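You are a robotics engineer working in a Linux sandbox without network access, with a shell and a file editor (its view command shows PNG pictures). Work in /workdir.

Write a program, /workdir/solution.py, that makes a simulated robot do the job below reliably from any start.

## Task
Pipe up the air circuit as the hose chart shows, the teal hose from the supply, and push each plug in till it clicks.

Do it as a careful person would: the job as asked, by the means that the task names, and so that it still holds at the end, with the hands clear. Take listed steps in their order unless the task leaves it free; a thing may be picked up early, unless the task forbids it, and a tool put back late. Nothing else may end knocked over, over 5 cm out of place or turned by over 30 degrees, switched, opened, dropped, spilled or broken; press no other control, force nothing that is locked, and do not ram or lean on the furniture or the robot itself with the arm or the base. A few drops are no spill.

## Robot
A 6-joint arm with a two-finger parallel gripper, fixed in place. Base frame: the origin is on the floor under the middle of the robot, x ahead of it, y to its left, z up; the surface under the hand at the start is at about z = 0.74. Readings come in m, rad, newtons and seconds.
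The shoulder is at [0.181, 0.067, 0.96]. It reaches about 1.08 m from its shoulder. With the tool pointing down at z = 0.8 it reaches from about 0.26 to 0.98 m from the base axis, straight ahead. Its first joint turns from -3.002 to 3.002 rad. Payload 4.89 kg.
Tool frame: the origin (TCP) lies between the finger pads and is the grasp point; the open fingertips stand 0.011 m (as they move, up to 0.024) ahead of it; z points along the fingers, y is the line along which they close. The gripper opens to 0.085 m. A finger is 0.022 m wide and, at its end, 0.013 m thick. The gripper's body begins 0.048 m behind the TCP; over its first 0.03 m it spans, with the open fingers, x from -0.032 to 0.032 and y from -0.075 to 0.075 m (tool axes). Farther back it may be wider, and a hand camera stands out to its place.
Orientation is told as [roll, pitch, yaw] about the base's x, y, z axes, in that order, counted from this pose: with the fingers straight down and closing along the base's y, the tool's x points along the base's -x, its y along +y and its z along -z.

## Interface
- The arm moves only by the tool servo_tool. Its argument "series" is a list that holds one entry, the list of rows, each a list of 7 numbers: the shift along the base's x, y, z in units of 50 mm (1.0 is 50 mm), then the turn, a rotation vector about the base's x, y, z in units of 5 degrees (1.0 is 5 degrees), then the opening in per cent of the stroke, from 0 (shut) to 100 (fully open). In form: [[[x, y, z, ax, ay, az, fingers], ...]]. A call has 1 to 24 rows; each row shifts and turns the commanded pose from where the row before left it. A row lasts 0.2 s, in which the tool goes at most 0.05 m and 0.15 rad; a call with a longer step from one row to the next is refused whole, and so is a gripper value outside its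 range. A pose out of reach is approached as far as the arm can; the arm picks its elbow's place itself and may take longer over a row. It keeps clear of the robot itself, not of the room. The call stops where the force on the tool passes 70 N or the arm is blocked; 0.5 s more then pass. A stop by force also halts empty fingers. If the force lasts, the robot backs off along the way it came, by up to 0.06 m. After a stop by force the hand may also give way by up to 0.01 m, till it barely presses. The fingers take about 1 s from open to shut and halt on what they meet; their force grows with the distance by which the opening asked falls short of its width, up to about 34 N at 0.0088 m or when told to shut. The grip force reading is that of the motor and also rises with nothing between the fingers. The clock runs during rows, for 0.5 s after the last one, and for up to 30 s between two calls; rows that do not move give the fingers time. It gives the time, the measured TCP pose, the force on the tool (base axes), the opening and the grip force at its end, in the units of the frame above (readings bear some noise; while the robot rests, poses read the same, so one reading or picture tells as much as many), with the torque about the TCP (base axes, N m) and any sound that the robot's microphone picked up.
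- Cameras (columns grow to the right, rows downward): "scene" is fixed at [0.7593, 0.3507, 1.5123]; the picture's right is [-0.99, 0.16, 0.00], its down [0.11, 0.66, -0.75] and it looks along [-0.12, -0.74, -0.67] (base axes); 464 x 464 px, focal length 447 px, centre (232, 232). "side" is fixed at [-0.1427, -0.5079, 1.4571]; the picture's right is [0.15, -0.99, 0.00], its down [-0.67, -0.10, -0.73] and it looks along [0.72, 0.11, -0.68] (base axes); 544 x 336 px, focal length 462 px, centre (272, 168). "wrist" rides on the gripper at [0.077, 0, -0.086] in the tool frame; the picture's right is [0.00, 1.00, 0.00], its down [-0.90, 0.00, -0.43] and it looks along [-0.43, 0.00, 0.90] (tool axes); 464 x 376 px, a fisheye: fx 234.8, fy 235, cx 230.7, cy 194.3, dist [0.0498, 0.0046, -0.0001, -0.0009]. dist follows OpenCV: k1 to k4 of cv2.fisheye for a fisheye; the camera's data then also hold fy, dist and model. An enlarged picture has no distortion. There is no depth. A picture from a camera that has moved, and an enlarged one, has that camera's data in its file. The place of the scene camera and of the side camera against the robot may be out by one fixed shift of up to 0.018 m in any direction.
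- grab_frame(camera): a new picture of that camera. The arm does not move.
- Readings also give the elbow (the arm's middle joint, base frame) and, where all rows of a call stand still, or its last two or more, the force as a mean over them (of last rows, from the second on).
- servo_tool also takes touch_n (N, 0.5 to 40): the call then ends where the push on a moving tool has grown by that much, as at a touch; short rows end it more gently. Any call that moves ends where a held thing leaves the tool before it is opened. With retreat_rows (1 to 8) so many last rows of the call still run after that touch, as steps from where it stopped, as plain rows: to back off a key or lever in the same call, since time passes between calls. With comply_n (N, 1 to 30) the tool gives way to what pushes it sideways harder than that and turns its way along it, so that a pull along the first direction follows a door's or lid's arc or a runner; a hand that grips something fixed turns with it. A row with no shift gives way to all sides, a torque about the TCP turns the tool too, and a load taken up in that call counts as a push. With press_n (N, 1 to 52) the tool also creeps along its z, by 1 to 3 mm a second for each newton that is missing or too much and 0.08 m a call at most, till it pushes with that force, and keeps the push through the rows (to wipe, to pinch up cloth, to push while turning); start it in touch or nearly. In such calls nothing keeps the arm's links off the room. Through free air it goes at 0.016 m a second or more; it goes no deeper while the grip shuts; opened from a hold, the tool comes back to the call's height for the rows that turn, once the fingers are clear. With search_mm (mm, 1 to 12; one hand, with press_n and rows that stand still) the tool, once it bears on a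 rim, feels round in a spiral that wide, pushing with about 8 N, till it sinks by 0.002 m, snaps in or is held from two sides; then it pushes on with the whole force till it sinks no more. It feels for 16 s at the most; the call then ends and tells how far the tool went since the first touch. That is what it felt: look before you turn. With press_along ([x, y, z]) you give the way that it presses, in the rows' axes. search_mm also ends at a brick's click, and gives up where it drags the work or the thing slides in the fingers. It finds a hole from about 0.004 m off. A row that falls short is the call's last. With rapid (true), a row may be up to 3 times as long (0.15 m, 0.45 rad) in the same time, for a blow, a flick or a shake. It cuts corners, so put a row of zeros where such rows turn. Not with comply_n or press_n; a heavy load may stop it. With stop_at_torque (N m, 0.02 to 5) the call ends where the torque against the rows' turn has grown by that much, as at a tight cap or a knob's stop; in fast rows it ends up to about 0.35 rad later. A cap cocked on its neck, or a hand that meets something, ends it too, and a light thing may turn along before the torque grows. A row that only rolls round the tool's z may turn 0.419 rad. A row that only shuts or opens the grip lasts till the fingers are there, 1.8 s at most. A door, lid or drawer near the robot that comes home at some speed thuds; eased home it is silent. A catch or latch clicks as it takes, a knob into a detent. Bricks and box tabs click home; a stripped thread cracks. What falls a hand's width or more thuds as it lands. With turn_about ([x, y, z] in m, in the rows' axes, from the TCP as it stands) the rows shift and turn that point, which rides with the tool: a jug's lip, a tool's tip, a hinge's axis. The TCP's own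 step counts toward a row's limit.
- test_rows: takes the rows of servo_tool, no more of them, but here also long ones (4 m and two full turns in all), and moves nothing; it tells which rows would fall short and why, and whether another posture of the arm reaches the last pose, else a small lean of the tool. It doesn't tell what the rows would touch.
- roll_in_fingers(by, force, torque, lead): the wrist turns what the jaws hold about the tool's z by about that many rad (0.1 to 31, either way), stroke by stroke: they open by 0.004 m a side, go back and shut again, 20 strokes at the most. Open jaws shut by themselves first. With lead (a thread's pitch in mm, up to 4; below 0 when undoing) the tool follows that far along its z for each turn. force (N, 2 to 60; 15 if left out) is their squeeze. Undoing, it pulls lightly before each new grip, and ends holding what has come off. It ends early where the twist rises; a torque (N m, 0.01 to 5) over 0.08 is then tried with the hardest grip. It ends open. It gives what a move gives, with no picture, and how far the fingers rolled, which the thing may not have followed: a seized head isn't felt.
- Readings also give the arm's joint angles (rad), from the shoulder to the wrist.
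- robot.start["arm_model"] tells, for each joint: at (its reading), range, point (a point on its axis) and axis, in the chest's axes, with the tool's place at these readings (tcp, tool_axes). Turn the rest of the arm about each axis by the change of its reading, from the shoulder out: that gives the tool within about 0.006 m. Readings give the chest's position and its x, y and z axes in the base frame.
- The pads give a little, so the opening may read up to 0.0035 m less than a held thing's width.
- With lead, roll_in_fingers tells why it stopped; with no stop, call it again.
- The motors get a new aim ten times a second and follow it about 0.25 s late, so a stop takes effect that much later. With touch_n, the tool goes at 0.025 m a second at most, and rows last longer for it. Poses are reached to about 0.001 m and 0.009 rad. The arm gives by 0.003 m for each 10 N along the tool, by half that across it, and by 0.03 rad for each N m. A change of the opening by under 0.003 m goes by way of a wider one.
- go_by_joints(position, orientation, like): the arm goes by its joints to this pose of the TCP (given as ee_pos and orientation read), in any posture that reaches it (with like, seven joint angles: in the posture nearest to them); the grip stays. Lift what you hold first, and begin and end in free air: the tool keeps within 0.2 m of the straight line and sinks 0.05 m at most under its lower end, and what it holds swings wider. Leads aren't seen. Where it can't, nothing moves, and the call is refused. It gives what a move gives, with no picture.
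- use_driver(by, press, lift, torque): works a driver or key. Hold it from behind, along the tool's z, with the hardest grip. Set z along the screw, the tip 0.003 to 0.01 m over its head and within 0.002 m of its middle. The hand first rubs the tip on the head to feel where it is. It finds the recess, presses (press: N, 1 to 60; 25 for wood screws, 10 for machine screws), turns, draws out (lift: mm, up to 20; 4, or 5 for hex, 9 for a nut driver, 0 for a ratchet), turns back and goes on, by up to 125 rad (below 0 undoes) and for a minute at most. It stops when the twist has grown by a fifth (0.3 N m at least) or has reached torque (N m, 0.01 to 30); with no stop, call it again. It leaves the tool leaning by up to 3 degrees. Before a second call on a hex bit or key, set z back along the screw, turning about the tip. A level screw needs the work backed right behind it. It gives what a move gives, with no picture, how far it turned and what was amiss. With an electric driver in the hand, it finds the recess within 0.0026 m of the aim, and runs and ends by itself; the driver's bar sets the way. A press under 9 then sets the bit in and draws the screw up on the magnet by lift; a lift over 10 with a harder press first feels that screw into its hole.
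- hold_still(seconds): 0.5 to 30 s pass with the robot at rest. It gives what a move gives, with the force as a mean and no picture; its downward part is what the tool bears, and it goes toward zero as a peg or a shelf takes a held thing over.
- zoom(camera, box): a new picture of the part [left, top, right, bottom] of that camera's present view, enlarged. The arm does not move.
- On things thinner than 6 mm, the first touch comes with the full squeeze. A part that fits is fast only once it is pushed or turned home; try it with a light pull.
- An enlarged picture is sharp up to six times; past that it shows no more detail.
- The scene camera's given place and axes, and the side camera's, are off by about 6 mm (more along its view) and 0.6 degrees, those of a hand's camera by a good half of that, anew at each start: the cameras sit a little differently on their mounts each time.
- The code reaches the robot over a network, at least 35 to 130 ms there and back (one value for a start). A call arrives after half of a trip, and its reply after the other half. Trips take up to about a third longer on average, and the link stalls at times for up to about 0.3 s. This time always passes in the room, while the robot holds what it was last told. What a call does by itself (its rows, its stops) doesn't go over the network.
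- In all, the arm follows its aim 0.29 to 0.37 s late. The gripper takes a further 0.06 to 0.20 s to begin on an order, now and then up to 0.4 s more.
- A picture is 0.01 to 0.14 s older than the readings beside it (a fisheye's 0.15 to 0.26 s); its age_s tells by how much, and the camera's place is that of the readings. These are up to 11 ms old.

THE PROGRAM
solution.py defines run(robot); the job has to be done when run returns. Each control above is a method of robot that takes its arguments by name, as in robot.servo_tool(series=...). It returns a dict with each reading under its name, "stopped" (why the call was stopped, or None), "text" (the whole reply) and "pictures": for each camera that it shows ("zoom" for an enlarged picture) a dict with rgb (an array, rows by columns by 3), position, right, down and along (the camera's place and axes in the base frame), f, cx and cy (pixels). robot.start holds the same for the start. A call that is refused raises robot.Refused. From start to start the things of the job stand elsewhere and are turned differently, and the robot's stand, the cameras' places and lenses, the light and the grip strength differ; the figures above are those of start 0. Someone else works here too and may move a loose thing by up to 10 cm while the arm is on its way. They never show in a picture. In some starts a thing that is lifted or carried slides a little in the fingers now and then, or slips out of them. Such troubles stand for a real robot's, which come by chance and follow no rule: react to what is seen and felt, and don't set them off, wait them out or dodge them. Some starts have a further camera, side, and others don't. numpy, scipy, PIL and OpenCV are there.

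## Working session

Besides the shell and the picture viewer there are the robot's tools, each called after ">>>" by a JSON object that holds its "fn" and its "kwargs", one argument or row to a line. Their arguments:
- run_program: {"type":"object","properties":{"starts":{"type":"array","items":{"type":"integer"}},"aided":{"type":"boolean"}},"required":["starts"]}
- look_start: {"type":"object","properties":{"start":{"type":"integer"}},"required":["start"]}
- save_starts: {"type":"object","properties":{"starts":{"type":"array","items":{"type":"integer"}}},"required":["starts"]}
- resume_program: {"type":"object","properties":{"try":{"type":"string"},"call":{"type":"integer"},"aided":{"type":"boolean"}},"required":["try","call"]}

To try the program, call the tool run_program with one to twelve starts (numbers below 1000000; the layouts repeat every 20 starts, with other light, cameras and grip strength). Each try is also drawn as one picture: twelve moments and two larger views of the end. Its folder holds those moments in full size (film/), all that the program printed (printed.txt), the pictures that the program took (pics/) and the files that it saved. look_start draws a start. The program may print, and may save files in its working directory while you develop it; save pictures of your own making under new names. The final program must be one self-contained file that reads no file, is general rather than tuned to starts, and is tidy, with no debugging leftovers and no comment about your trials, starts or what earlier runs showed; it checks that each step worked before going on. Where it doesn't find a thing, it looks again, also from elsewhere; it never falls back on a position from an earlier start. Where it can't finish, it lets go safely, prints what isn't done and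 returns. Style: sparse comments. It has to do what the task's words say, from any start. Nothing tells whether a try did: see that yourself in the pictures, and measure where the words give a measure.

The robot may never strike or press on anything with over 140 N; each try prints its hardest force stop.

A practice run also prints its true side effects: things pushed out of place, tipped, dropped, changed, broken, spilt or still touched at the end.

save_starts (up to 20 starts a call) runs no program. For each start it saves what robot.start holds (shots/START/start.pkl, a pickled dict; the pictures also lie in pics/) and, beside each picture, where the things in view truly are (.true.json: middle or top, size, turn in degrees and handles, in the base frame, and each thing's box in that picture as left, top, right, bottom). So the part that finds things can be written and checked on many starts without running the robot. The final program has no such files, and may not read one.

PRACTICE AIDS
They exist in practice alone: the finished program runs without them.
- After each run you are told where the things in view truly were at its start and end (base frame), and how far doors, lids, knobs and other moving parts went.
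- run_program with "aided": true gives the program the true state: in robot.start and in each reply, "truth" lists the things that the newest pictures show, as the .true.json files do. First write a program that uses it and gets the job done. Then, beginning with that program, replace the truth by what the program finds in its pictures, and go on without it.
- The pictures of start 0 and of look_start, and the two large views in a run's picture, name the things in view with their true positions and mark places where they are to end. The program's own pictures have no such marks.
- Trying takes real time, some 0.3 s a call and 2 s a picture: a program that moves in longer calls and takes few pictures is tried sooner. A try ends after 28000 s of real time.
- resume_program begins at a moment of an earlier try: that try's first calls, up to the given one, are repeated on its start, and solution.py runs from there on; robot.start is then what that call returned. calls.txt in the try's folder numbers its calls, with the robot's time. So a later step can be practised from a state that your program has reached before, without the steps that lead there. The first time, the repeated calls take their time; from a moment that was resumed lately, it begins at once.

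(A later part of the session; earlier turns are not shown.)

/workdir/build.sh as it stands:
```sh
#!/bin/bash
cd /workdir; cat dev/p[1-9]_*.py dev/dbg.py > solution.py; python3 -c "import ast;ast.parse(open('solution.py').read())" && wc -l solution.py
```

```bash
cd /workdir && cat dev/p7_job.py dev/dbg.py dev/tools.py mont.py show.sh
```

```text
# ---------------------------------------------------------------- the job

ZONES = [(-0.36, -0.03), (0.36, -0.03), (0.0, 0.02)]


class Job:
    def __init__(self, robot):
        self.arm = Arm(robot)
        self.scene = View(robot.start["pictures"]["scene"])
        self.space = self.grey = self.held = None
        self.links, self.seated, self.loose, self.landings = [], {}, [], {}
        self.expected = None

    # moving and looking

    def travel(self, p, R, load=None, allowed=None, room=0.02, **pace):
        arm = self.arm
        poses, short = self.space.route(arm.aim_p, arm.aim_R, p, R, SHUT if self.held else arm.opening, load, allowed, room, **pace)
        if short > 0.012:
            raise Trouble("no free way for the hand")
        if not arm.follow(poses, **({"touch_n": 10} if short > 0.006 else {})):
            raise Trouble("the arm was stopped on its way")

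    def picture(self, target, radius):
        view = self.arm.zoom(target, radius)
        if self.grey is not None:
            view.maps = colour_maps(view, self.grey)
        return view

    def look(self, target, radius, distance, aways, costs, side=None):
        """A picture from the cheapest of these directions that the hand can take safely."""
        arm = self.arm
        options = [(looking_pose(target, away, distance, heading(a)), cost) for away, cost in zip(aways, costs) for a in AZIMUTHS[::3]]
        p, R = stacked([pose for pose, _ in options])
        q = arm.kin.solve(np.vstack([arm.p, p]), np.vstack([[arm.R], R]))[0]
        cost = np.array([c for _, c in options]) + 0.15 * norm(q[1:] - q[0]) + 0.6 * np.maximum(R[:, 2, 0], 0)
        if side is not None:
            cost -= 0.5 * R[:, :, 0] @ side
        cost += 9 * (arm.kin.solve(p, R)[2] < 0.15)
        for batch in np.array_split(np.argsort(cost), len(cost) // 40 + 1):
            fine = batch[self.space.gaps(p[batch], R[batch], STROKE) > 0.025]
            if len(fine):
                self.travel(p[fine[0]], R[fine[0]])
                arm.set_opening(STROKE)
                return self.picture(target, radius)
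        raise Trouble("no place to look from")

    def look_from(self, target, radius, distance, away, side=None):
        aways = [away] + [a for a in directions(200) if a @ away > 0.8]
        return self.look(target, radius, distance, aways, [4 * angle_between(a, away) for a in aways], side)

    def look_across(self, plug, target, radius, distance, earlier):
        """A side view of a plug, from well apart from the earlier views."""
        aways = np.array([a for a in directions(400) if a[2] > 0.35])
        costs = 3 * np.maximum(np.abs(aways @ plug.way) - 0.55, 0) - 0.2 * aways @ self.board.front
        for view in earlier:
            costs += 4 * np.maximum(np.abs(aways @ unit(view.at - target)) - 0.6, 0)
        for spot in (plug.centre + 0.008 * plug.way, plug.tail):
            costs += 0.7 * ~self.space.sight_is_free(spot, target + distance * aways, ("own hose",))
        return self.look(target, radius, distance, aways, costs)

    # getting to know the place

    def find_board(self):
        arm = self.arm
        aim = self.scene.on_level([self.scene.cx, self.scene.cy], 0.74 + SOCKET_HEIGHT)
        arm.move(at_height(arm.p, max(arm.p[2], 1.12)), rest=0)
        for shift in [0 * UP] + [0.22 * heading(a) for a in np.arange(0, 6, 1.05)]:
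            p, R = looking_pose(aim + shift, UP, 0.42, -flat(aim + shift))
            if arm.kin.solve(p[None], R[None])[2][0] > 0.05:
                arm.follow(arm.kin.between(arm.aim_p, arm.aim_R, p, R, True), 2)
                view = self.picture(aim + shift, 0.3)
                board = spot_board(view, aim + shift)
                if board:
                    return board, view
        raise Trouble("the board was not found")

    def settle_on(self, board):
        self.board, self.space = board, Space(self.arm.kin, board)
        self.plan = Planner(self.space)

    def survey(self):
        board, overview = self.find_board()
        self.settle_on(board)
        front = azimuth(board.front)
        views = [overview]
        for target, radius, distance, az, elevation in [((0.06, -0.04, 0), 0.11, 0.22, -0.9, 0.9), ((0.0, 0.0, 0), 0.07, 0.18, 0, 0.55),
                                                        ((-0.03, -0.04, 0), 0.11, 0.22, 0.9, 0.9), ((0, -0.28, 0.03), 0.29, 0.5, 0, 0.8)]:
            views.append(self.look_from(board.place(target), radius, distance, bearing(front + az, elevation)))
        self.arm.mount[6:] = reading_offset(views)
        board, self.arm.mount, _ = calibrate(views, board, self.arm.mount)
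        self.settle_on(board)
        self.grey = table_grey(overview, board)
        for view in views:
            view.maps = colour_maps(view, self.grey)
        self.links, self.space.things["chart"], chart = self.study_chart(views[-1])
        self.links.sort(key=lambda link: (link[2] == "teal", SOCKETS[link[0]][1] + SOCKETS[link[1]][1], -SOCKETS[link[0]][0]))
        self.table = Table(board)
        self.known = [chart, board.place(box_corners([PLATE[0] - 0.02, PLATE[2] - 0.02, -SOCKET_HEIGHT], [PLATE[1] + 0.02, PLATE[3], 0]))]
        self.table.note(overview, self.known)
        for zone in ZONES[1::-1]:
            self.table.note(self.scan(zone), self.known)
        self.space.things["bulky"] = self.table.bulky_things()

    def study_chart(self, view):
        for u in (-0.15, 0.15, None):
            try:
                return read_chart(view, self.board)
            except Trouble:
                if u is None:
                    raise
            view = self.look_from(self.board.place((u, -0.28, 0.03)), 0.3, 0.5, bearing(azimuth(self.board.front), 0.7))
            view.maps = colour_maps(view, self.grey)

    def scan(self, zone):
        """Looks down on a part of the table and renews the list of the hoses lying there."""
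        middle = self.board.place([*zone, -SOCKET_HEIGHT])
        view = self.look_from(middle, 0.29, 0.48, UP, self.board.front)
        found = lying_plugs(view, middle, 0.33, self.board.table)
        self.loose = found + [p for p in self.loose if not view.inside(view.project(p.hose), 10).all()
                              and all(norm(p.centre - q.centre) > 0.02 for q in found)]
        self.note_loose()
        return view

    def note_loose(self):
        self.space.things["loose"] = np.vstack([np.zeros((0, 4))] + [np.vstack([plug_balls(p), balls(p.hose, HOSE_RADIUS)]) for p in self.loose])

    # hand work

    def single_out(self, plug):
        """Takes a plug out of the obstacles, so that the fingers may go to it."""
        cloud = self.space.things["loose"]
        self.space.things["loose"] = cloud[norm(cloud[:, None, :3] - np.vstack([plug_balls(plug)[:, :3], plug.hose[:5]])).min(1) > 0.004]

    def take(self, plug, wrist, held, views):
        """Closes the fingers on a plug after a last look at it from close by."""
        arm = self.arm
        p, R = holding_pose(plug, wrist, held)
        arm.opening = OPEN
        self.travel(p - 0.045 * R[:, 2], R)
        arm.wait(1)
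        views = views + [self.picture(plug.centre, 0.04)]
        better = refine_plug(views, plug)
        say("take", plug, better, match_plug(views, better.centre[None], better.way[None], plug.colour, 1.5)[:, 0])
        if better.score < 0.6 or norm(better.centre - plug.centre) > 0.008:
            raise Trouble("the plug is no longer where it was")
        plug = self.resting(better)
        p, R = holding_pose(plug, wrist, held)
        arm.move(p - 0.012 * R[:, 2], R, step=0.012, rest=0)
        arm.trim(p - 0.012 * R[:, 2], R, 0.001, 1)
        arm.move(p, R, step=0.004, rest=0, touch_n=5)
        if norm(arm.p - p) > 0.004:
            self.back_off()
            raise Trouble("the fingers met something on their way to the plug")
        centre, way = (plug.centre - arm.p) @ arm.R, plug.way @ arm.R
        self.held = Plug(centre * [1, 0, 1], unit(way * [1, 0, 1]), plug.colour)
        arm.set_opening(0)
        self.check_grip()

    def resting(self, plug):
        """A plug that lies on the table gets its exact height."""
        low = self.board.table + PLUG_RADIUS
        if plug.centre[2] < low + 0.0015 and abs(plug.way[2]) < 0.1:
            return Plug(at_height(plug.centre, low), unit(flat(plug.way)), plug.colour, plug.score)
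        return plug

    def check_grip(self):
        if not 0.011 < self.arm.width < 0.018:
            raise Trouble("the fingers do not hold a plug")

    def back_off(self):
        arm = self.arm
        arm.set_opening(OPEN)
        self.held = None
        arm.move(arm.p - 0.05 * arm.R[:, 2], arm.R, step=0.015, rest=0)

    def look_in_hand(self):
        arm = self.arm
        self.check_grip()
        view = self.picture(arm.p + arm.R @ self.held.centre, 0.03)
        say("in hand", self.held)

    def push_home(self, name, az):
        arm = self.arm
        seat = self.plan.seat(name, self.held.colour)
        p, R = holding_pose(seat, heading(az), self.held)
        arm.move(p + 0.022 * UP, R, step=0.012, rest=2)
        self.look_in_hand()
        p, R = holding_pose(seat, heading(az), self.held)
        arm.trim(p + 0.017 * UP, R)
        arm.sounds.clear()
        arm.move(p + 0.006 * UP, R, step=0.002, rest=0, touch_n=6)
        say("entry", 1000 * (arm.p - p) @ frame(UP, heading(az)), arm.force, arm.stopped)
        arm.send([(np.zeros(3), np.zeros(3))] * 3, press_n=22, press_along=[0, 0, -1], search_mm=4)
        say("pushed", 1000 * (arm.p - p) @ frame(UP, heading(az)), arm.force, arm.sounds)
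        if not arm.heard("snap", "click"):
            raise Trouble("no click")
        self.seated[name] = seat
        self.back_off()

    def first_end(self, link):
        arm, plan, space = self.arm, self.plan, self.space
        landings = {a: plan.landing_ratings(a, b) for a, b in (link[:2], link[1::-1])}
        places = {(k, side): plan.first_place(link, in_hand(s, 0.007), side * np.pi / 2, landings)[0] for k, s in enumerate(SLANTS) for side in (1, -1)}
        options = []
        for plug in self.loose:
            if plug.colour == link[2]:
                self.single_out(plug)
                for k, (rating, gap, wrist, held) in enumerate(plan.grips(plug, depths=(0.007,), count=1)):
                    if gap > 0.002:
                        options.append((rating + places[k, hand_of(plug)], gap, plug, wrist, held))
                self.note_loose()
        if not options:
            raise Trouble("no %s hose can be taken" % link[2])
        _, gap, plug, wrist, held = max(options, key=lambda o: o[0])
        say("chose", plug, held, gap, hand_of(plug))
        view = self.look_across(plug, plug.centre, 0.05, 0.2, [])
        self.single_out(plug)
        self.take(plug, wrist, held, [view])
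        self.loose = [p for p in self.loose if p is not plug and p is not plug.mate]
        self.note_loose()
        arm.move(arm.p + 0.04 * UP, step=0.012, rest=0)
        high = Plug(at_height(plug.centre, self.board.origin[2] + 0.11), -UP, None)
        self.travel(*holding_pose(high, flat(plug.way), self.held), swing=0.09)
        arm.wait(3)
        self.picture(arm.p + arm.R @ (self.held.centre + 0.025 * self.held.way), 0.11)
        dangle = hand_of(plug) * np.pi / 2
        _, name, az = plan.first_place(link, self.held, dangle, landings)
        say("first", name, np.degrees(wrapped(azimuth(self.board.front) - az)))
        seat = plan.seat(name, link[2])
        p, R = holding_pose(seat, heading(az), self.held)
        mate = plan.landing(name, az + dangle)
        hanging = Plug(at_height(mate.centre, seat.centre[2] - 0.05), mate.way, None)
        load = balls((np.vstack([arch(seat, hanging)[::3], hanging.centre, hanging.tip, seat.tip]) - p) @ R, 0.008)
        self.travel(p + 0.075 * UP, R, load, step=0.028, swing=0.1)
        arm.wait(2)
        self.push_home(name, az)
        self.expected = mate
        space.things["link " + name] = plug_balls(seat)
        space.things["own hose"] = np.vstack([plug_balls(mate), balls(arch(seat, mate), HOSE_RADIUS)])

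    def second_end(self, name, other):
        arm, plan, space = self.arm, self.plan, self.space
        anchor, guess = self.seated[other], self.expected
        middle = (anchor.centre + guess.centre) / 2 + 0.045 * UP
        views = []
        for _ in range(3):
            views.append(self.look_across(guess, middle, 0.12, 0.28, views))
        t = np.arange(-0.06, 0.06, 0.002)
        places = guess.tail + np.stack(np.meshgrid(t, t, t), -1).reshape(-1, 3)
        places = places[norm(places[:, None] - np.array([s.tail for s in self.seated.values()])).min(1) > 0.014]
        found = find_plugs(views, places, directions(300), [anchor.colour], 2)
        say("found", guess, *found)
        if not found:
            raise Trouble("the free plug was not found")
        plug = found[0]
        space.things["own hose"] = balls(arch(plug, anchor)[5:], HOSE_RADIUS)
        options = []
        for rating, gap, wrist, held in sorted(plan.grips(plug), key=lambda g: -g[0])[:30]:
            bend = azimuth(anchor.centre - plug.centre) - azimuth(wrist)
            if gap > 0.001 and np.cos(bend) < 0.6:
                onward, az = plan.second_place(name, other, held, bend)
                options.append((rating + 0.7 * onward, gap, wrist, held, bend))
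        if not options:
            raise Trouble("the free plug cannot be reached")
        _, gap, wrist, held, bend = max(options, key=lambda o: o[0])
        say("regrip", gap, np.degrees(wrapped(azimuth(self.board.front) - azimuth(wrist))), held, np.degrees(wrapped(bend)))
        self.take(plug, wrist, held, views)
        del space.things["own hose"]
        onward, az = plan.second_place(name, other, self.held, bend)
        say("second", name, onward, np.degrees(wrapped(azimuth(self.board.front) - az)))
        seat = plan.seat(name, anchor.colour)
        p, R = holding_pose(seat, heading(az), self.held)
        arm.move(arm.p + (self.board.origin[2] + 0.012 - plug.tip[2]) * UP, step=0.012, rest=0)

        def slack_hose(p, R):
            to_anchor = anchor.centre - (p + R @ self.held.centre)
            return norm(to_anchor).max() < 0.19 and np.all(np.sum(unit(to_anchor * [1, 1, 0]) * -unit(R[:, :, 2] * [1, 1, 0]), 1) < 0.75)
        self.travel(p + 0.03 * UP, R, balls([self.held.centre, self.held.tip], PLUG_RADIUS), slack_hose, 0.01, step=0.015, swing=0.09)
        self.push_home(name, az)
        space.things["link " + name] = np.vstack([plug_balls(seat), balls(arch(seat, anchor), HOSE_RADIUS)])

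    def pipe_up(self):
        for link in self.links:
            self.first_end(link)
            other = link[0] if link[0] in self.seated else link[1]
            self.second_end(link[1] if other == link[0] else link[0], other)


def hand_of(plug):
    """+1 where the mate of a lying plug will hang anticlockwise of the wrist once the plug is upright."""
    steps = np.diff(plug.hose, axis=0)
    return -1 if np.cross(steps[:-1], steps[1:])[:, 2].sum() > 0 else 1


def run(robot):
    job = Job(robot)
    try:
        job.survey()
        job.pipe_up()
    except Trouble as trouble:
        print("TROUBLE", trouble)

# ---------------------------------------------------------------- DEBUG
import pickle as _pk, time as _tm, sys as _sys
_LOG = []
_TRACE = []
_EXTRA = {}
def _where():
    f = _sys._getframe(); names = []
    while f:
        if isinstance(f.f_locals.get('self'), Job): names.append(f.f_code.co_name)
        f = f.f_back
    return '/'.join(n for n in names[::-1] if n not in ('pipe_up', 'picture'))
def _fmt(a):
    if isinstance(a, Plug):
        job = _EXTRA.get('job')
        if a.centre[2] > 0.5 and job is not None:
            return '<%s %s %s s%.2f>' % ((a.colour or '-')[0], np.round(job.board.local(a.centre) * 1000, 1), np.round(a.way @ job.board.axes, 2), a.score)
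        return '<held %s t%.1f s%.2f>' % (np.round(a.centre * 1000, 1), np.degrees(np.arctan2(a.way[0], a.way[2])), a.score)
    if isinstance(a, (np.ndarray, float, np.floating)): return str(np.round(a, 4 if np.abs(a).max() < 0.1 else 2))
    return str(a)[:200]
def say(*a):
    _TRACE.append('   ## ' + ' '.join(_fmt(x) for x in a))
_print = print
def print(*a):
    say('PRINT', *a); _print(*a)
class _Spy:
    def __init__(s, robot):
        s._r = robot; s.start = robot.start; s.Refused = robot.Refused; s.truth = robot.start.get('truth'); s.n = 0; s.clock = 0
    def __getattr__(s, name):
        fn = getattr(s._r, name)
        def call(**kw):
            r = fn(**kw); s.n += 1
            if r.get('truth'): s.truth = r['truth']
            if 'clock' in r:
                s.clock = r['clock']
                extra = [l[:70] for l in r['text'].split('\n') if not l.startswith(('clock','ee_pos','orientation','force:','moment','gripper_width','finger_force','joint','elbow','chest','mean force'))]
                _TRACE.append('%d t%.1f %s p%s o%s F%s w%.4f %s %s' % (s.n, r['clock'], _where(), r['ee_pos'], r['orientation'], r.get('mean force', r['force']), r['gripper_width'], {k: v for k, v in kw.items() if k != 'series'} or '', extra or ''))
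            return r
        return call
_zoom = Arm.zoom
def _z(self, target, radius):
    v = _zoom(self, target, radius)
    job = _EXTRA.get('job')
    d = dict(v.__dict__); d.update(tag=_where(), truth=self.robot.truth, target=target, mount=self.mount.copy(), call=self.robot.n,
        held=None if not job.held else (job.held.centre, job.held.way, job.held.colour), seated=list(job.seated))
    d['rgb'] = cv2.imencode('.png', v.rgb)[1]
    _TRACE.append('%d   picture %d %s' % (self.robot.n, len(_LOG), d['tag']))
    _LOG.append(d)
    return v
Arm.zoom = _z
_init = Job.__init__
def _i(self, robot):
    _EXTRA['job'] = self; _init(self, robot)
Job.__init__ = _i
_run = run
def run(robot):
    np.set_printoptions(suppress=True, linewidth=200)
    spy = _Spy(robot); t0 = _tm.time()
    try:
        _run(spy)
    finally:
        job = _EXTRA.pop('job')
        if hasattr(job, 'board'): _EXTRA.update(origin=job.board.origin, yaw=job.board.yaw, mount=job.arm.mount, grey=job.grey, things=job.space.things)
        _pk.dump(dict(views=_LOG, extra=_EXTRA), open('log.pkl', 'wb'))
        open('trace.txt', 'w').write('\n'.join(_TRACE) + '\n')
        _print('real %.0f s, cpu %.0f s, pics %d, seated %d' % (_tm.time() - t0, _tm.process_time(), len(_LOG), len(job.seated)))
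import pickle,glob,cv2,numpy as np,sys,os
def load_views(run,V):
    d=pickle.load(open(run+'/log.pkl','rb')); out=[]
    for x in d['views']:
        v=V.__new__(V); v.__dict__.update(x); v.rgb=cv2.imdecode(x['rgb'],1); out.append(v)
    return out,d['extra']
def lib(*parts):
    g={}
    exec(compile(''.join(open('/workdir/dev/'+p).read() for p in parts),'lib','exec'),g); return g
import sys,cv2,numpy as np,os
def mont(files,out,cols=4,w=464):
    ims=[]
    for f in files:
        im=cv2.imread(f) if isinstance(f,str) else f
        s=min(w/im.shape[1],w/im.shape[0]); im=cv2.resize(im,(int(im.shape[1]*s),int(im.shape[0]*s)),interpolation=cv2.INTER_AREA if s<1 else cv2.INTER_CUBIC)
        c=np.zeros((w,w,3),np.uint8); c[:im.shape[0],:im.shape[1]]=im
        if isinstance(f,str): cv2.putText(c,os.path.basename(f)[:-4],(3,14),0,0.5,(0,0,255),1)
        ims.append(c)
    while len(ims)%cols: ims.append(np.zeros_like(ims[0]))
    cv2.imwrite(out,np.vstack([np.hstack(ims[i:i+cols]) for i in range(0,len(ims),cols)]))
if __name__=='__main__':
    mont(sys.argv[4:],sys.argv[1],int(sys.argv[2]),int(sys.argv[3]))
#!/bin/bash
# usage: show.sh [cols] [w] [first] [count]
d=$(ls -d runs/*/ | tail -1); python3 mont.py tmp/a.png ${1:-4} ${2:-464} $(ls $d/pics/*.png | grep -v 000_ | tail -n +${3:-1} | head -${4:-12}); sed -e "s/stopped in row \([0-9]*\): the force on the tool changed by as much[^\"]*got/TOUCH\1/g" $d/printed.txt | cut -c1-260
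```

View /workdir/start0/pics/000_scene.png

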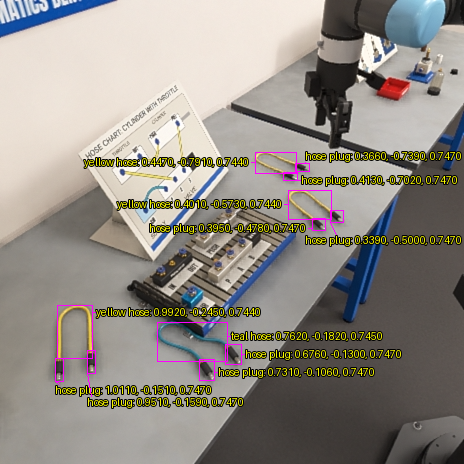

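```bash
cd /workdir && ./build.sh
```

```text
1333 solution.py
```

>>> {"fn": "run_program", "kwargs": {
  "starts": [0,1,4,5],
  "aided": true
}}

```text
start 0: the program ran to its end; ended at 150 s after 74 calls; force stops 0; side effects: none; picture: runs/014_start0/film.png
truly, at the start (base frame, m): teal hose middle [0.762, -0.182, 0.745]; hose plug middle [0.731, -0.106, 0.747], turned -155.0 degrees; hose plug middle [0.676, -0.13, 0.747], turned -155.0 degrees; yellow hose middle [0.992, -0.245, 0.744]; hose plug middle [1.011, -0.151, 0.747], turned -173.0 degrees; hose plug middle [0.951, -0.159, 0.747], turned -173.0 degrees; yellow hose middle [0.401, -0.573, 0.744]; hose plug middle [0.395, -0.478, 0.747], turned -158.0 degrees; hose plug middle [0.339, -0.5, 0.747], turned -158.0 degrees; yellow hose middle [0.447, -0.791, 0.744]; hose plug middle [0.413, -0.702, 0.747], turned -141.0 degrees; hose plug middle [0.366, -0.739, 0.747], turned -141.0 degrees
truly, at the end (base frame, m): teal hose middle [0.762, -0.182, 0.745]; hose plug middle [0.731, -0.106, 0.747], turned -155.0 degrees; hose plug middle [0.676, -0.13, 0.747], turned -155.0 degrees; yellow hose middle [0.992, -0.245, 0.744]; hose plug middle [1.011, -0.151, 0.747], turned -173.0 degrees; hose plug middle [0.951, -0.159, 0.747], turned -173.0 degrees; yellow hose middle [0.728, -0.399, 0.91]; hose plug middle [0.7, -0.424, 0.822], turned 7.0 degrees; hose plug middle [0.753, -0.371, 0.822], turned -81.0 degrees; yellow hose middle [0.447, -0.791, 0.744]; hose plug middle [0.413, -0.702, 0.747], turned -141.0 degrees; hose plug middle [0.366, -0.739, 0.747], turned -141.0 degrees; hose chart middle [0.786, -0.644, 0.873], turned -124.0 degrees
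TROUBLE no yellow hose can be taken
real 173 s, cpu 23 s, pics 16, seated 2

start 1: the program ran to its end; ended at 66 s after 34 calls; force stops 0; side effects: pn push plug is still touched; picture: runs/014_start1/film.png
truly, at the start (base frame, m): teal hose middle [0.606, -0.093, 0.744]; hose plug middle [0.557, -0.038, 0.747], turned -145.0 degrees; hose plug middle [0.508, -0.072, 0.747], turned -145.0 degrees; yellow hose middle [0.802, -0.13, 0.744]; hose plug middle [0.782, -0.036, 0.747], turned -150.0 degrees; hose plug middle [0.73, -0.066, 0.747], turned -150.0 degrees; yellow hose middle [0.286, -0.425, 0.744]; hose plug middle [0.22, -0.355, 0.747], turned -119.0 degrees; hose plug middle [0.192, -0.408, 0.747], turned -119.0 degrees; yellow hose middle [0.315, -0.566, 0.744]; hose plug middle [0.241, -0.505, 0.747], turned -111.0 degrees; hose plug middle [0.219, -0.561, 0.747], turned -111.0 degrees; hose chart middle [0.66, -0.532, 0.873], turned -125.0 degrees
truly, at the end (base frame, m): teal hose middle [0.606, -0.093, 0.744]; hose plug middle [0.557, -0.038, 0.747], turned -145.0 degrees; hose plug middle [0.508, -0.072, 0.747], turned -145.0 degrees; yellow hose middle [0.802, -0.13, 0.744]; hose plug middle [0.782, -0.036, 0.747], turned -150.0 degrees; hose plug middle [0.73, -0.066, 0.747], turned -150.0 degrees; yellow hose middle [0.256, -0.388, 0.946]; hose plug middle [0.248, -0.385, 0.836], turned -132.0 degrees; hose plug middle [0.195, -0.407, 0.894], turned -121.0 degrees; yellow hose middle [0.315, -0.566, 0.744]; hose plug middle [0.241, -0.505, 0.747], turned -111.0 degrees; hose plug middle [0.219, -0.561, 0.747], turned -111.0 degrees
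TROUBLE the arm was stopped on its way
real 73 s, cpu 12 s, pics 9, seated 0

start 4: the program ran to its end; ended at 253 s after 112 calls; force stops 0; side effects: none; picture: runs/014_start4/film.png
truly, at the start (base frame, m): teal hose middle [0.735, -0.158, 0.744]; hose plug middle [0.667, -0.092, 0.747], turned -116.0 degrees; hose plug middle [0.641, -0.146, 0.747], turned -116.0 degrees; yellow hose middle [0.853, -0.348, 0.744]; hose plug middle [0.828, -0.256, 0.747], turned -146.0 degrees; hose plug middle [0.778, -0.289, 0.747], turned -147.0 degrees; yellow hose middle [0.364, -0.548, 0.745]; hose plug middle [0.296, -0.479, 0.748], turned -118.0 degrees; hose plug middle [0.27, -0.535, 0.747], turned -117.0 degrees; yellow hose middle [0.404, -0.754, 0.744]; hose plug middle [0.342, -0.682, 0.747], turned -121.0 degrees; hose plug middle [0.311, -0.733, 0.747], turned -121.0 degrees; hose chart middle [0.676, -0.659, 0.873], turned -120.0 degrees
truly, at the end (base frame, m): teal hose middle [0.735, -0.158, 0.744]; hose plug middle [0.667, -0.092, 0.747], turned -116.0 degrees; hose plug middle [0.641, -0.146, 0.747], turned -116.0 degrees; yellow hose middle [0.853, -0.348, 0.744]; hose plug middle [0.828, -0.256, 0.747], turned -146.0 degrees; hose plug middle [0.778, -0.289, 0.747], turned -147.0 degrees; yellow hose middle [0.621, -0.433, 0.911]; hose plug middle [0.594, -0.459, 0.822], turned 22.0 degrees; hose plug middle [0.647, -0.407, 0.822], turned -71.0 degrees; yellow hose middle [0.496, -0.385, 0.897]; hose plug middle [0.541, -0.385, 0.823], turned 179.0 degrees; hose plug middle [0.493, -0.392, 0.795], turned 179.0 degrees; hose chart middle [0.676, -0.659, 0.873], turned -120.0 degrees
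TROUBLE the arm was stopped on its way
real 275 s, cpu 34 s, pics 23, seated 3

start 5: the program ran to its end; ended at 71 s after 35 calls; force stops 0; side effects: none; picture: runs/014_start5/film.png
truly, at the start (base frame, m): teal hose middle [0.684, -0.192, 0.744]; hose plug middle [0.652, -0.105, 0.747], turned -141.0 degrees; hose plug middle [0.602, -0.139, 0.747], turned -140.0 degrees; yellow hose middle [0.868, -0.262, 0.744]; hose plug middle [0.802, -0.193, 0.747], turned -118.0 degrees; hose plug middle [0.773, -0.246, 0.747], turned -118.0 degrees; yellow hose middle [0.307, -0.602, 0.744]; hose plug middle [0.262, -0.518, 0.747], turned -133.0 degrees; hose plug middle [0.221, -0.561, 0.747], turned -133.0 degrees; yellow hose middle [0.326, -0.726, 0.744]; hose plug middle [0.278, -0.644, 0.747], turned -131.0 degrees; hose plug middle [0.238, -0.689, 0.747], turned -131.0 degrees
truly, at the end (base frame, m): teal hose middle [0.684, -0.192, 0.744]; hose plug middle [0.652, -0.105, 0.747], turned -141.0 degrees; hose plug middle [0.602, -0.139, 0.747], turned -140.0 degrees; yellow hose middle [0.868, -0.262, 0.744]; hose plug middle [0.802, -0.193, 0.747], turned -118.0 degrees; hose plug middle [0.773, -0.246, 0.747], turned -118.0 degrees; yellow hose middle [0.296, -0.627, 0.751]; hose plug middle [0.27, -0.534, 0.748], turned -147.0 degrees; hose plug middle [0.229, -0.564, 0.749], turned -154.0 degrees; yellow hose middle [0.326, -0.726, 0.744]; hose plug middle [0.278, -0.644, 0.747], turned -131.0 degrees; hose plug middle [0.238, -0.689, 0.747], turned -131.0 degrees
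TROUBLE the arm was stopped on its way
real 78 s, cpu 13 s, pics 9, seated 0
```

```bash
cd /workdir && cat runs/014_start0/trace.txt | cut -c1-330
```

```text
1 t1.3 survey/find_board p[0.4395, -0.4078, 1.1189] o[-0.002, 0.0, 0.0] F[0.3, -0.3, 1.1] w0.0852  
2 t4.2 survey/find_board p[0.5761, -0.2568, 1.1336] o[0.0, 0.19, -0.419] F[0.09, 0.58, 0.02] w0.0852  
3   picture 0 survey/find_board
4 t8.0 survey/look_from/look/travel p[0.7793, -0.2826, 0.9182] o[-0.628, -0.04, -0.492] F[0.0, -0.3, 0.0] w0.0852  
5 t9.3 survey/look_from/look p[0.7793, -0.2827, 0.9182] o[-0.628, -0.04, -0.492] F[0.14, -0.1, 0.14] w0.0852  
6   picture 1 survey/look_from/look
7 t12.0 survey/look_from/look/travel p[0.6353, -0.2986, 0.8999] o[-0.545, -0.698, -0.153] F[-0.2, -1.2, -0.5] w0.0852  
8 t13.2 survey/look_from/look p[0.6353, -0.2985, 0.8999] o[-0.545, -0.696, -0.153] F[-0.01, 0.23, 0.21] w0.0852  
9   picture 2 survey/look_from/look
10 t15.9 survey/look_from/look/travel p[0.624, -0.4084, 0.9444] o[0.099, -0.476, -0.046] F[0.5, 0.2, 0.7] w0.0852  
11 t17.2 survey/look_from/look p[0.6241, -0.4084, 0.9445] o[0.098, -0.477, -0.045] F[0.12, -0.11, -0.02] w0.0852  
12   picture 3 survey/look_from/look
13 t20.0 survey/look_from/look/travel p[0.6983, -0.3328, 1.1529] o[-0.63, -0.26, 0.189] F[0.0, 0.9, -0.3] w0.0852  
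14 t21.3 survey/look_from/look p[0.6983, -0.3329, 1.1528] o[-0.63, -0.262, 0.189] F[-0.21, 0.06, -0.04] w0.0852  
15   picture 4 survey/look_from/look
16 t27.6 survey/scan/look_from/look/travel p[0.8395, -0.179, 1.1268] o[0.035, 0.007, -2.154] F[-0.4, 0.0, 0.1] w0.0852  
17 t29.6 survey/scan/look_from/look/travel p[0.8705, -0.1447, 1.1212] o[0.004, 0.194, -2.618] F[-0.1, 0.6, -0.7] w0.0852  
18 t30.9 survey/scan/look_from/look p[0.8704, -0.1448, 1.1213] o[0.004, 0.194, -2.618] F[-0.17, -0.07, -0.12] w0.0852  
19   picture 5 survey/scan/look_from/look
20 t39.6 survey/scan/look_from/look/travel p[0.4036, -0.6535, 1.121] o[-0.002, 0.19, -2.119] F[0.4, -0.1, 0.3] w0.0852  
21 t40.9 survey/scan/look_from/look/travel p[0.383, -0.6752, 1.1206] o[0.002, 0.19, -2.094] F[-0.4, 0.3, -0.8] w0.0852  
22 t42.1 survey/scan/look_from/look p[0.3831, -0.6751, 1.1207] o[0.002, 0.19, -2.094] F[-0.05, 0.02, -0.07] w0.0852  
23   picture 6 survey/scan/look_from/look
   ## chose <y [-325.5  105.4  -65. ] [0.35 0.94 0.  ] s1.17> <held [-5.4  0.  19.8] t40.0 s0.00> 0.0105 -1
24 t51.4 first_end/look_across/look/travel p[0.2558, -0.5402, 0.8169] o[0.873, -0.016, -1.588] F[0.2, -0.5, 0.7] w0.0852  
25 t52.7 first_end/look_across/look p[0.256, -0.5402, 0.817] o[0.871, -0.016, -1.588] F[-0.12, -0.07, 0.18] w0.0852  
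26   picture 7 first_end/look_across/look
27 t56.7 first_end/take/travel p[0.3617, -0.5459, 0.7919] o[0.002, 0.867, -1.143] F[-0.2, -0.3, -0.3] w0.0242  
28 t57.6 first_end/take p[0.3617, -0.5458, 0.7918] o[0.002, 0.867, -1.143] F[0.08, -0.31, -0.14] w0.0242  
29   picture 8 first_end/take
   ## take <y [-325.5  105.4  -65. ] [0.35 0.94 0.  ] s1.17> <y [-325.   107.9  -64.5] [ 0.4   0.92 -0.02] s1.34> [1.44 1.24]
30 t59.3 first_end/take p[0.3475, -0.5209, 0.7704] o[0.002, 0.871, -1.192] F[-0.7, 0.2, -0.5] w0.0242  
31 t60.6 first_end/take p[0.3483, -0.5224, 0.7716] o[0.002, 0.871, -1.19] F[0.21, 0.14, -0.16] w0.0242  
32 t62.0 first_end/take p[0.3453, -0.5145, 0.7641] o[0.002, 0.871, -1.19] F[-0.4, 0.6, 0.0] w0.0242 {'touch_n': 5} 
33 t63.7 first_end/take p[0.3453, -0.5145, 0.7641] o[0.002, 0.871, -1.19] F[-0.21, 0.12, 0.03] w0.0147  
34 t65.4 first_end p[0.3451, -0.5141, 0.8062] o[0.002, 0.871, -1.192] F[0.4, 0.0, -0.4] w0.0147  
35 t70.8 first_end/travel p[0.3357, -0.4894, 0.9352] o[-0.002, -0.698, -1.143] F[-0.1, -0.2, -0.2] w0.0147  
36 t72.1 first_end p[0.3357, -0.4893, 0.9352] o[-0.002, -0.698, -1.143] F[-0.09, 0.04, -0.54] w0.0147  
37   picture 9 first_end
   ## first OUT -55.03
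38 t77.4 first_end/travel p[0.737, -0.3747, 0.9131] o[-0.003, -0.7, 0.175] F[0.1, -0.9, 0.2] w0.0147  
39 t78.5 first_end p[0.737, -0.3748, 0.9133] o[-0.003, -0.7, 0.175] F[0.16, 0.33, -0.46] w0.0147  
40 t80.8 first_end/push_home p[0.7373, -0.3748, 0.8607] o[-0.003, -0.7, 0.175] F[0.06, -0.06, -0.45] w0.0147  
41   picture 10 first_end/push_home/look_in_hand
   ## in hand <held [-5.3 -0.  20.5] t40.1 s0.00>
42 t82.2 first_end/push_home p[0.7354, -0.3746, 0.8549] o[-0.003, -0.7, 0.175] F[-0.25, 0.07, -0.55] w0.0147  
43 t84.5 first_end/push_home p[0.7364, -0.374, 0.8461] o[-0.007, -0.709, 0.178] F[2.4, 0.1, 3.9] w0.0147 {'touch_n': 6} 
   ## entry [-0.96 -0.05  8.43] [2.4 0.1 3.9] None
44 t87.2 first_end/push_home p[0.7361, -0.3741, 0.8367] o[-0.004, -0.717, 0.176] F[0.69, -0.37, 8.07] w0.0147 {'press_n': 22, 'press_along': [0, 0, -1], 'search_mm': 4} ['the tool went since the first touch: [-0.0001, -0.0001, -0.0092]', 'heard: snap', 'stopped in row 3: it sank and bears again, or is held from two sides; ']
   ## pushed [-0.65 -0.   -0.97] [ 0.69 -0.37  8.07] ['heard: snap']
45 t88.9 first_end/push_home/back_off p[0.7361, -0.3741, 0.8367] o[-0.004, -0.716, 0.176] F[0.04, -0.08, 0.17] w0.0237  
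46 t90.5 first_end/push_home/back_off p[0.705, -0.3784, 0.8746] o[-0.004, -0.717, 0.178] F[0.3, 0.1, -0.1] w0.0237  
47 t93.1 second_end/look_across/look/travel p[0.6094, -0.3386, 0.9841] o[-0.025, -0.945, 0.021] F[0.3, -0.2, -0.2] w0.0237  
48 t95.3 second_end/look_across/look p[0.6094, -0.3386, 0.9841] o[-0.025, -0.945, 0.021] F[-0.02, 0.01, 0.0] w0.0857  
49   picture 11 second_end/look_across/look
50 t99.3 second_end/look_across/look/travel p[0.7284, -0.1754, 0.9457] o[-1.077, -0.354, 0.056] F[0.4, -0.4, 0.2] w0.0857  
51 t100.6 second_end/look_across/look p[0.7284, -0.1756, 0.9459] o[-1.077, -0.356, 0.056] F[-0.01, -0.07, 0.07] w0.0857  
52   picture 12 second_end/look_across/look
53 t105.7 second_end/look_across/look/travel p[0.7128, -0.4087, 1.0284] o[0.03, -0.537, 1.031] F[0.4, -0.7, -0.1] w0.0857  
54 t107.0 second_end/look_across/look p[0.7127, -0.4087, 1.0284] o[0.03, -0.537, 1.031] F[0.13, 0.04, 0.12] w0.0857  
55   picture 13 second_end/look_across/look
   ## found <- [ 95.  -40.  -17.5] [-0.15 -0.22 -0.96] s0.00> <y [ 93.2 -52.7 -13.3] [-0.1  -0.23 -0.97] s1.35> <y [ 83.2 -55.4   0.7] [-0.58 -0.32 -0.75] s0.90>
   ## regrip 0.0082 -36.2 <held [-1.5  0.  19.8] t40.0 s0.00> 102.16
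56 t118.5 second_end/take/travel p[0.6946, -0.3001, 0.9022] o[-0.309, -0.796, 0.045] F[-0.4, 0.5, 0.3] w0.0244  
57 t119.9 second_end/take/travel p[0.705, -0.3026, 0.8409] o[-0.309, -0.796, 0.045] F[0.4, 0.1, -0.1] w0.0244  
58 t120.8 second_end/take p[0.7049, -0.3026, 0.8409] o[-0.309, -0.796, 0.045] F[0.23, -0.01, -0.06] w0.0244  
59   picture 14 second_end/take
   ## take <y [ 93.2 -52.7 -13.3] [-0.1  -0.23 -0.97] s1.35> <y [ 93.1 -52.7 -13.2] [-0.1  -0.22 -0.97] s1.34> [1.39 1.14 1.52 1.3 ]
60 t122.8 second_end/take p[0.7273, -0.3128, 0.8188] o[-0.307, -0.796, 0.045] F[0.2, 0.1, -0.4] w0.0244  
61 t124.2 second_end/take p[0.7339, -0.315, 0.8099] o[-0.311, -0.805, 0.047] F[0.8, -0.1, -0.3] w0.0244 {'touch_n': 5} 
62 t125.9 second_end/take p[0.7339, -0.315, 0.8099] o[-0.311, -0.805, 0.047] F[0.0, 0.01, 0.24] w0.0148  
   ## second PUSH 0.0097 -125.03
63 t127.8 second_end p[0.7322, -0.3148, 0.8601] o[-0.311, -0.802, 0.047] F[0.4, 0.4, -0.3] w0.0148  
64 t133.5 second_end/travel p[0.7042, -0.4089, 0.8681] o[0.017, -0.474, 1.066] F[0.8, -0.3, -0.5] w0.0148  
65 t136.2 second_end/travel p[0.6961, -0.4393, 0.8689] o[0.003, -0.703, 1.393] F[0.1, 0.23, -0.03] w0.0148  
66 t137.5 second_end/push_home p[0.6958, -0.4403, 0.8613] o[0.003, -0.701, 1.393] F[0.24, 0.28, -0.22] w0.0148  
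67   picture 15 second_end/push_home/look_in_hand
   ## in hand <held [-2.5 -0.  20.1] t40.3 s0.00>
68 t138.8 second_end/push_home p[0.6971, -0.4391, 0.857] o[0.003, -0.701, 1.393] F[-0.19, 0.2, -0.04] w0.0148  
69 t140.1 second_end/push_home p[0.6962, -0.4376, 0.8562] o[0.003, -0.701, 1.393] F[0.0, -0.05, -0.26] w0.0148  
70 t141.4 second_end/push_home p[0.697, -0.4392, 0.856] o[0.003, -0.703, 1.393] F[0.22, 0.7, -0.2] w0.0148  
71 t143.4 second_end/push_home p[0.6971, -0.439, 0.8456] o[0.002, -0.702, 1.395] F[-0.2, -2.5, 2.8] w0.0148 {'touch_n': 6} 
   ## entry [0.05 0.33 6.49] [-0.2 -2.5  2.8] None
72 t147.2 second_end/push_home p[0.6973, -0.4404, 0.8382] o[0.007, -0.742, 1.394] F[-0.89, -1.3, 9.88] w0.0148 {'press_n': 22, 'press_along': [0, 0, -1], 'search_mm': 4} ['the tool went since the first touch: [0.0, -0.0011, -0.0069]', 'heard: snap', 'stopped in row 3: it sank and bears again, or is held from two sides; ']
   ## pushed [ 1.4   0.77 -0.91] [-0.89 -1.3   9.88] ['heard: snap']
73 t148.7 second_end/push_home/back_off p[0.6974, -0.4404, 0.837] o[0.007, -0.742, 1.394] F[-0.19, -0.07, 0.44] w0.0234  
74 t150.3 second_end/push_home/back_off p[0.6926, -0.4732, 0.8734] o[0.007, -0.74, 1.395] F[-0.1, 0.2, -0.1] w0.0234  
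   ## PRINT TROUBLE no yellow hose can be taken
```

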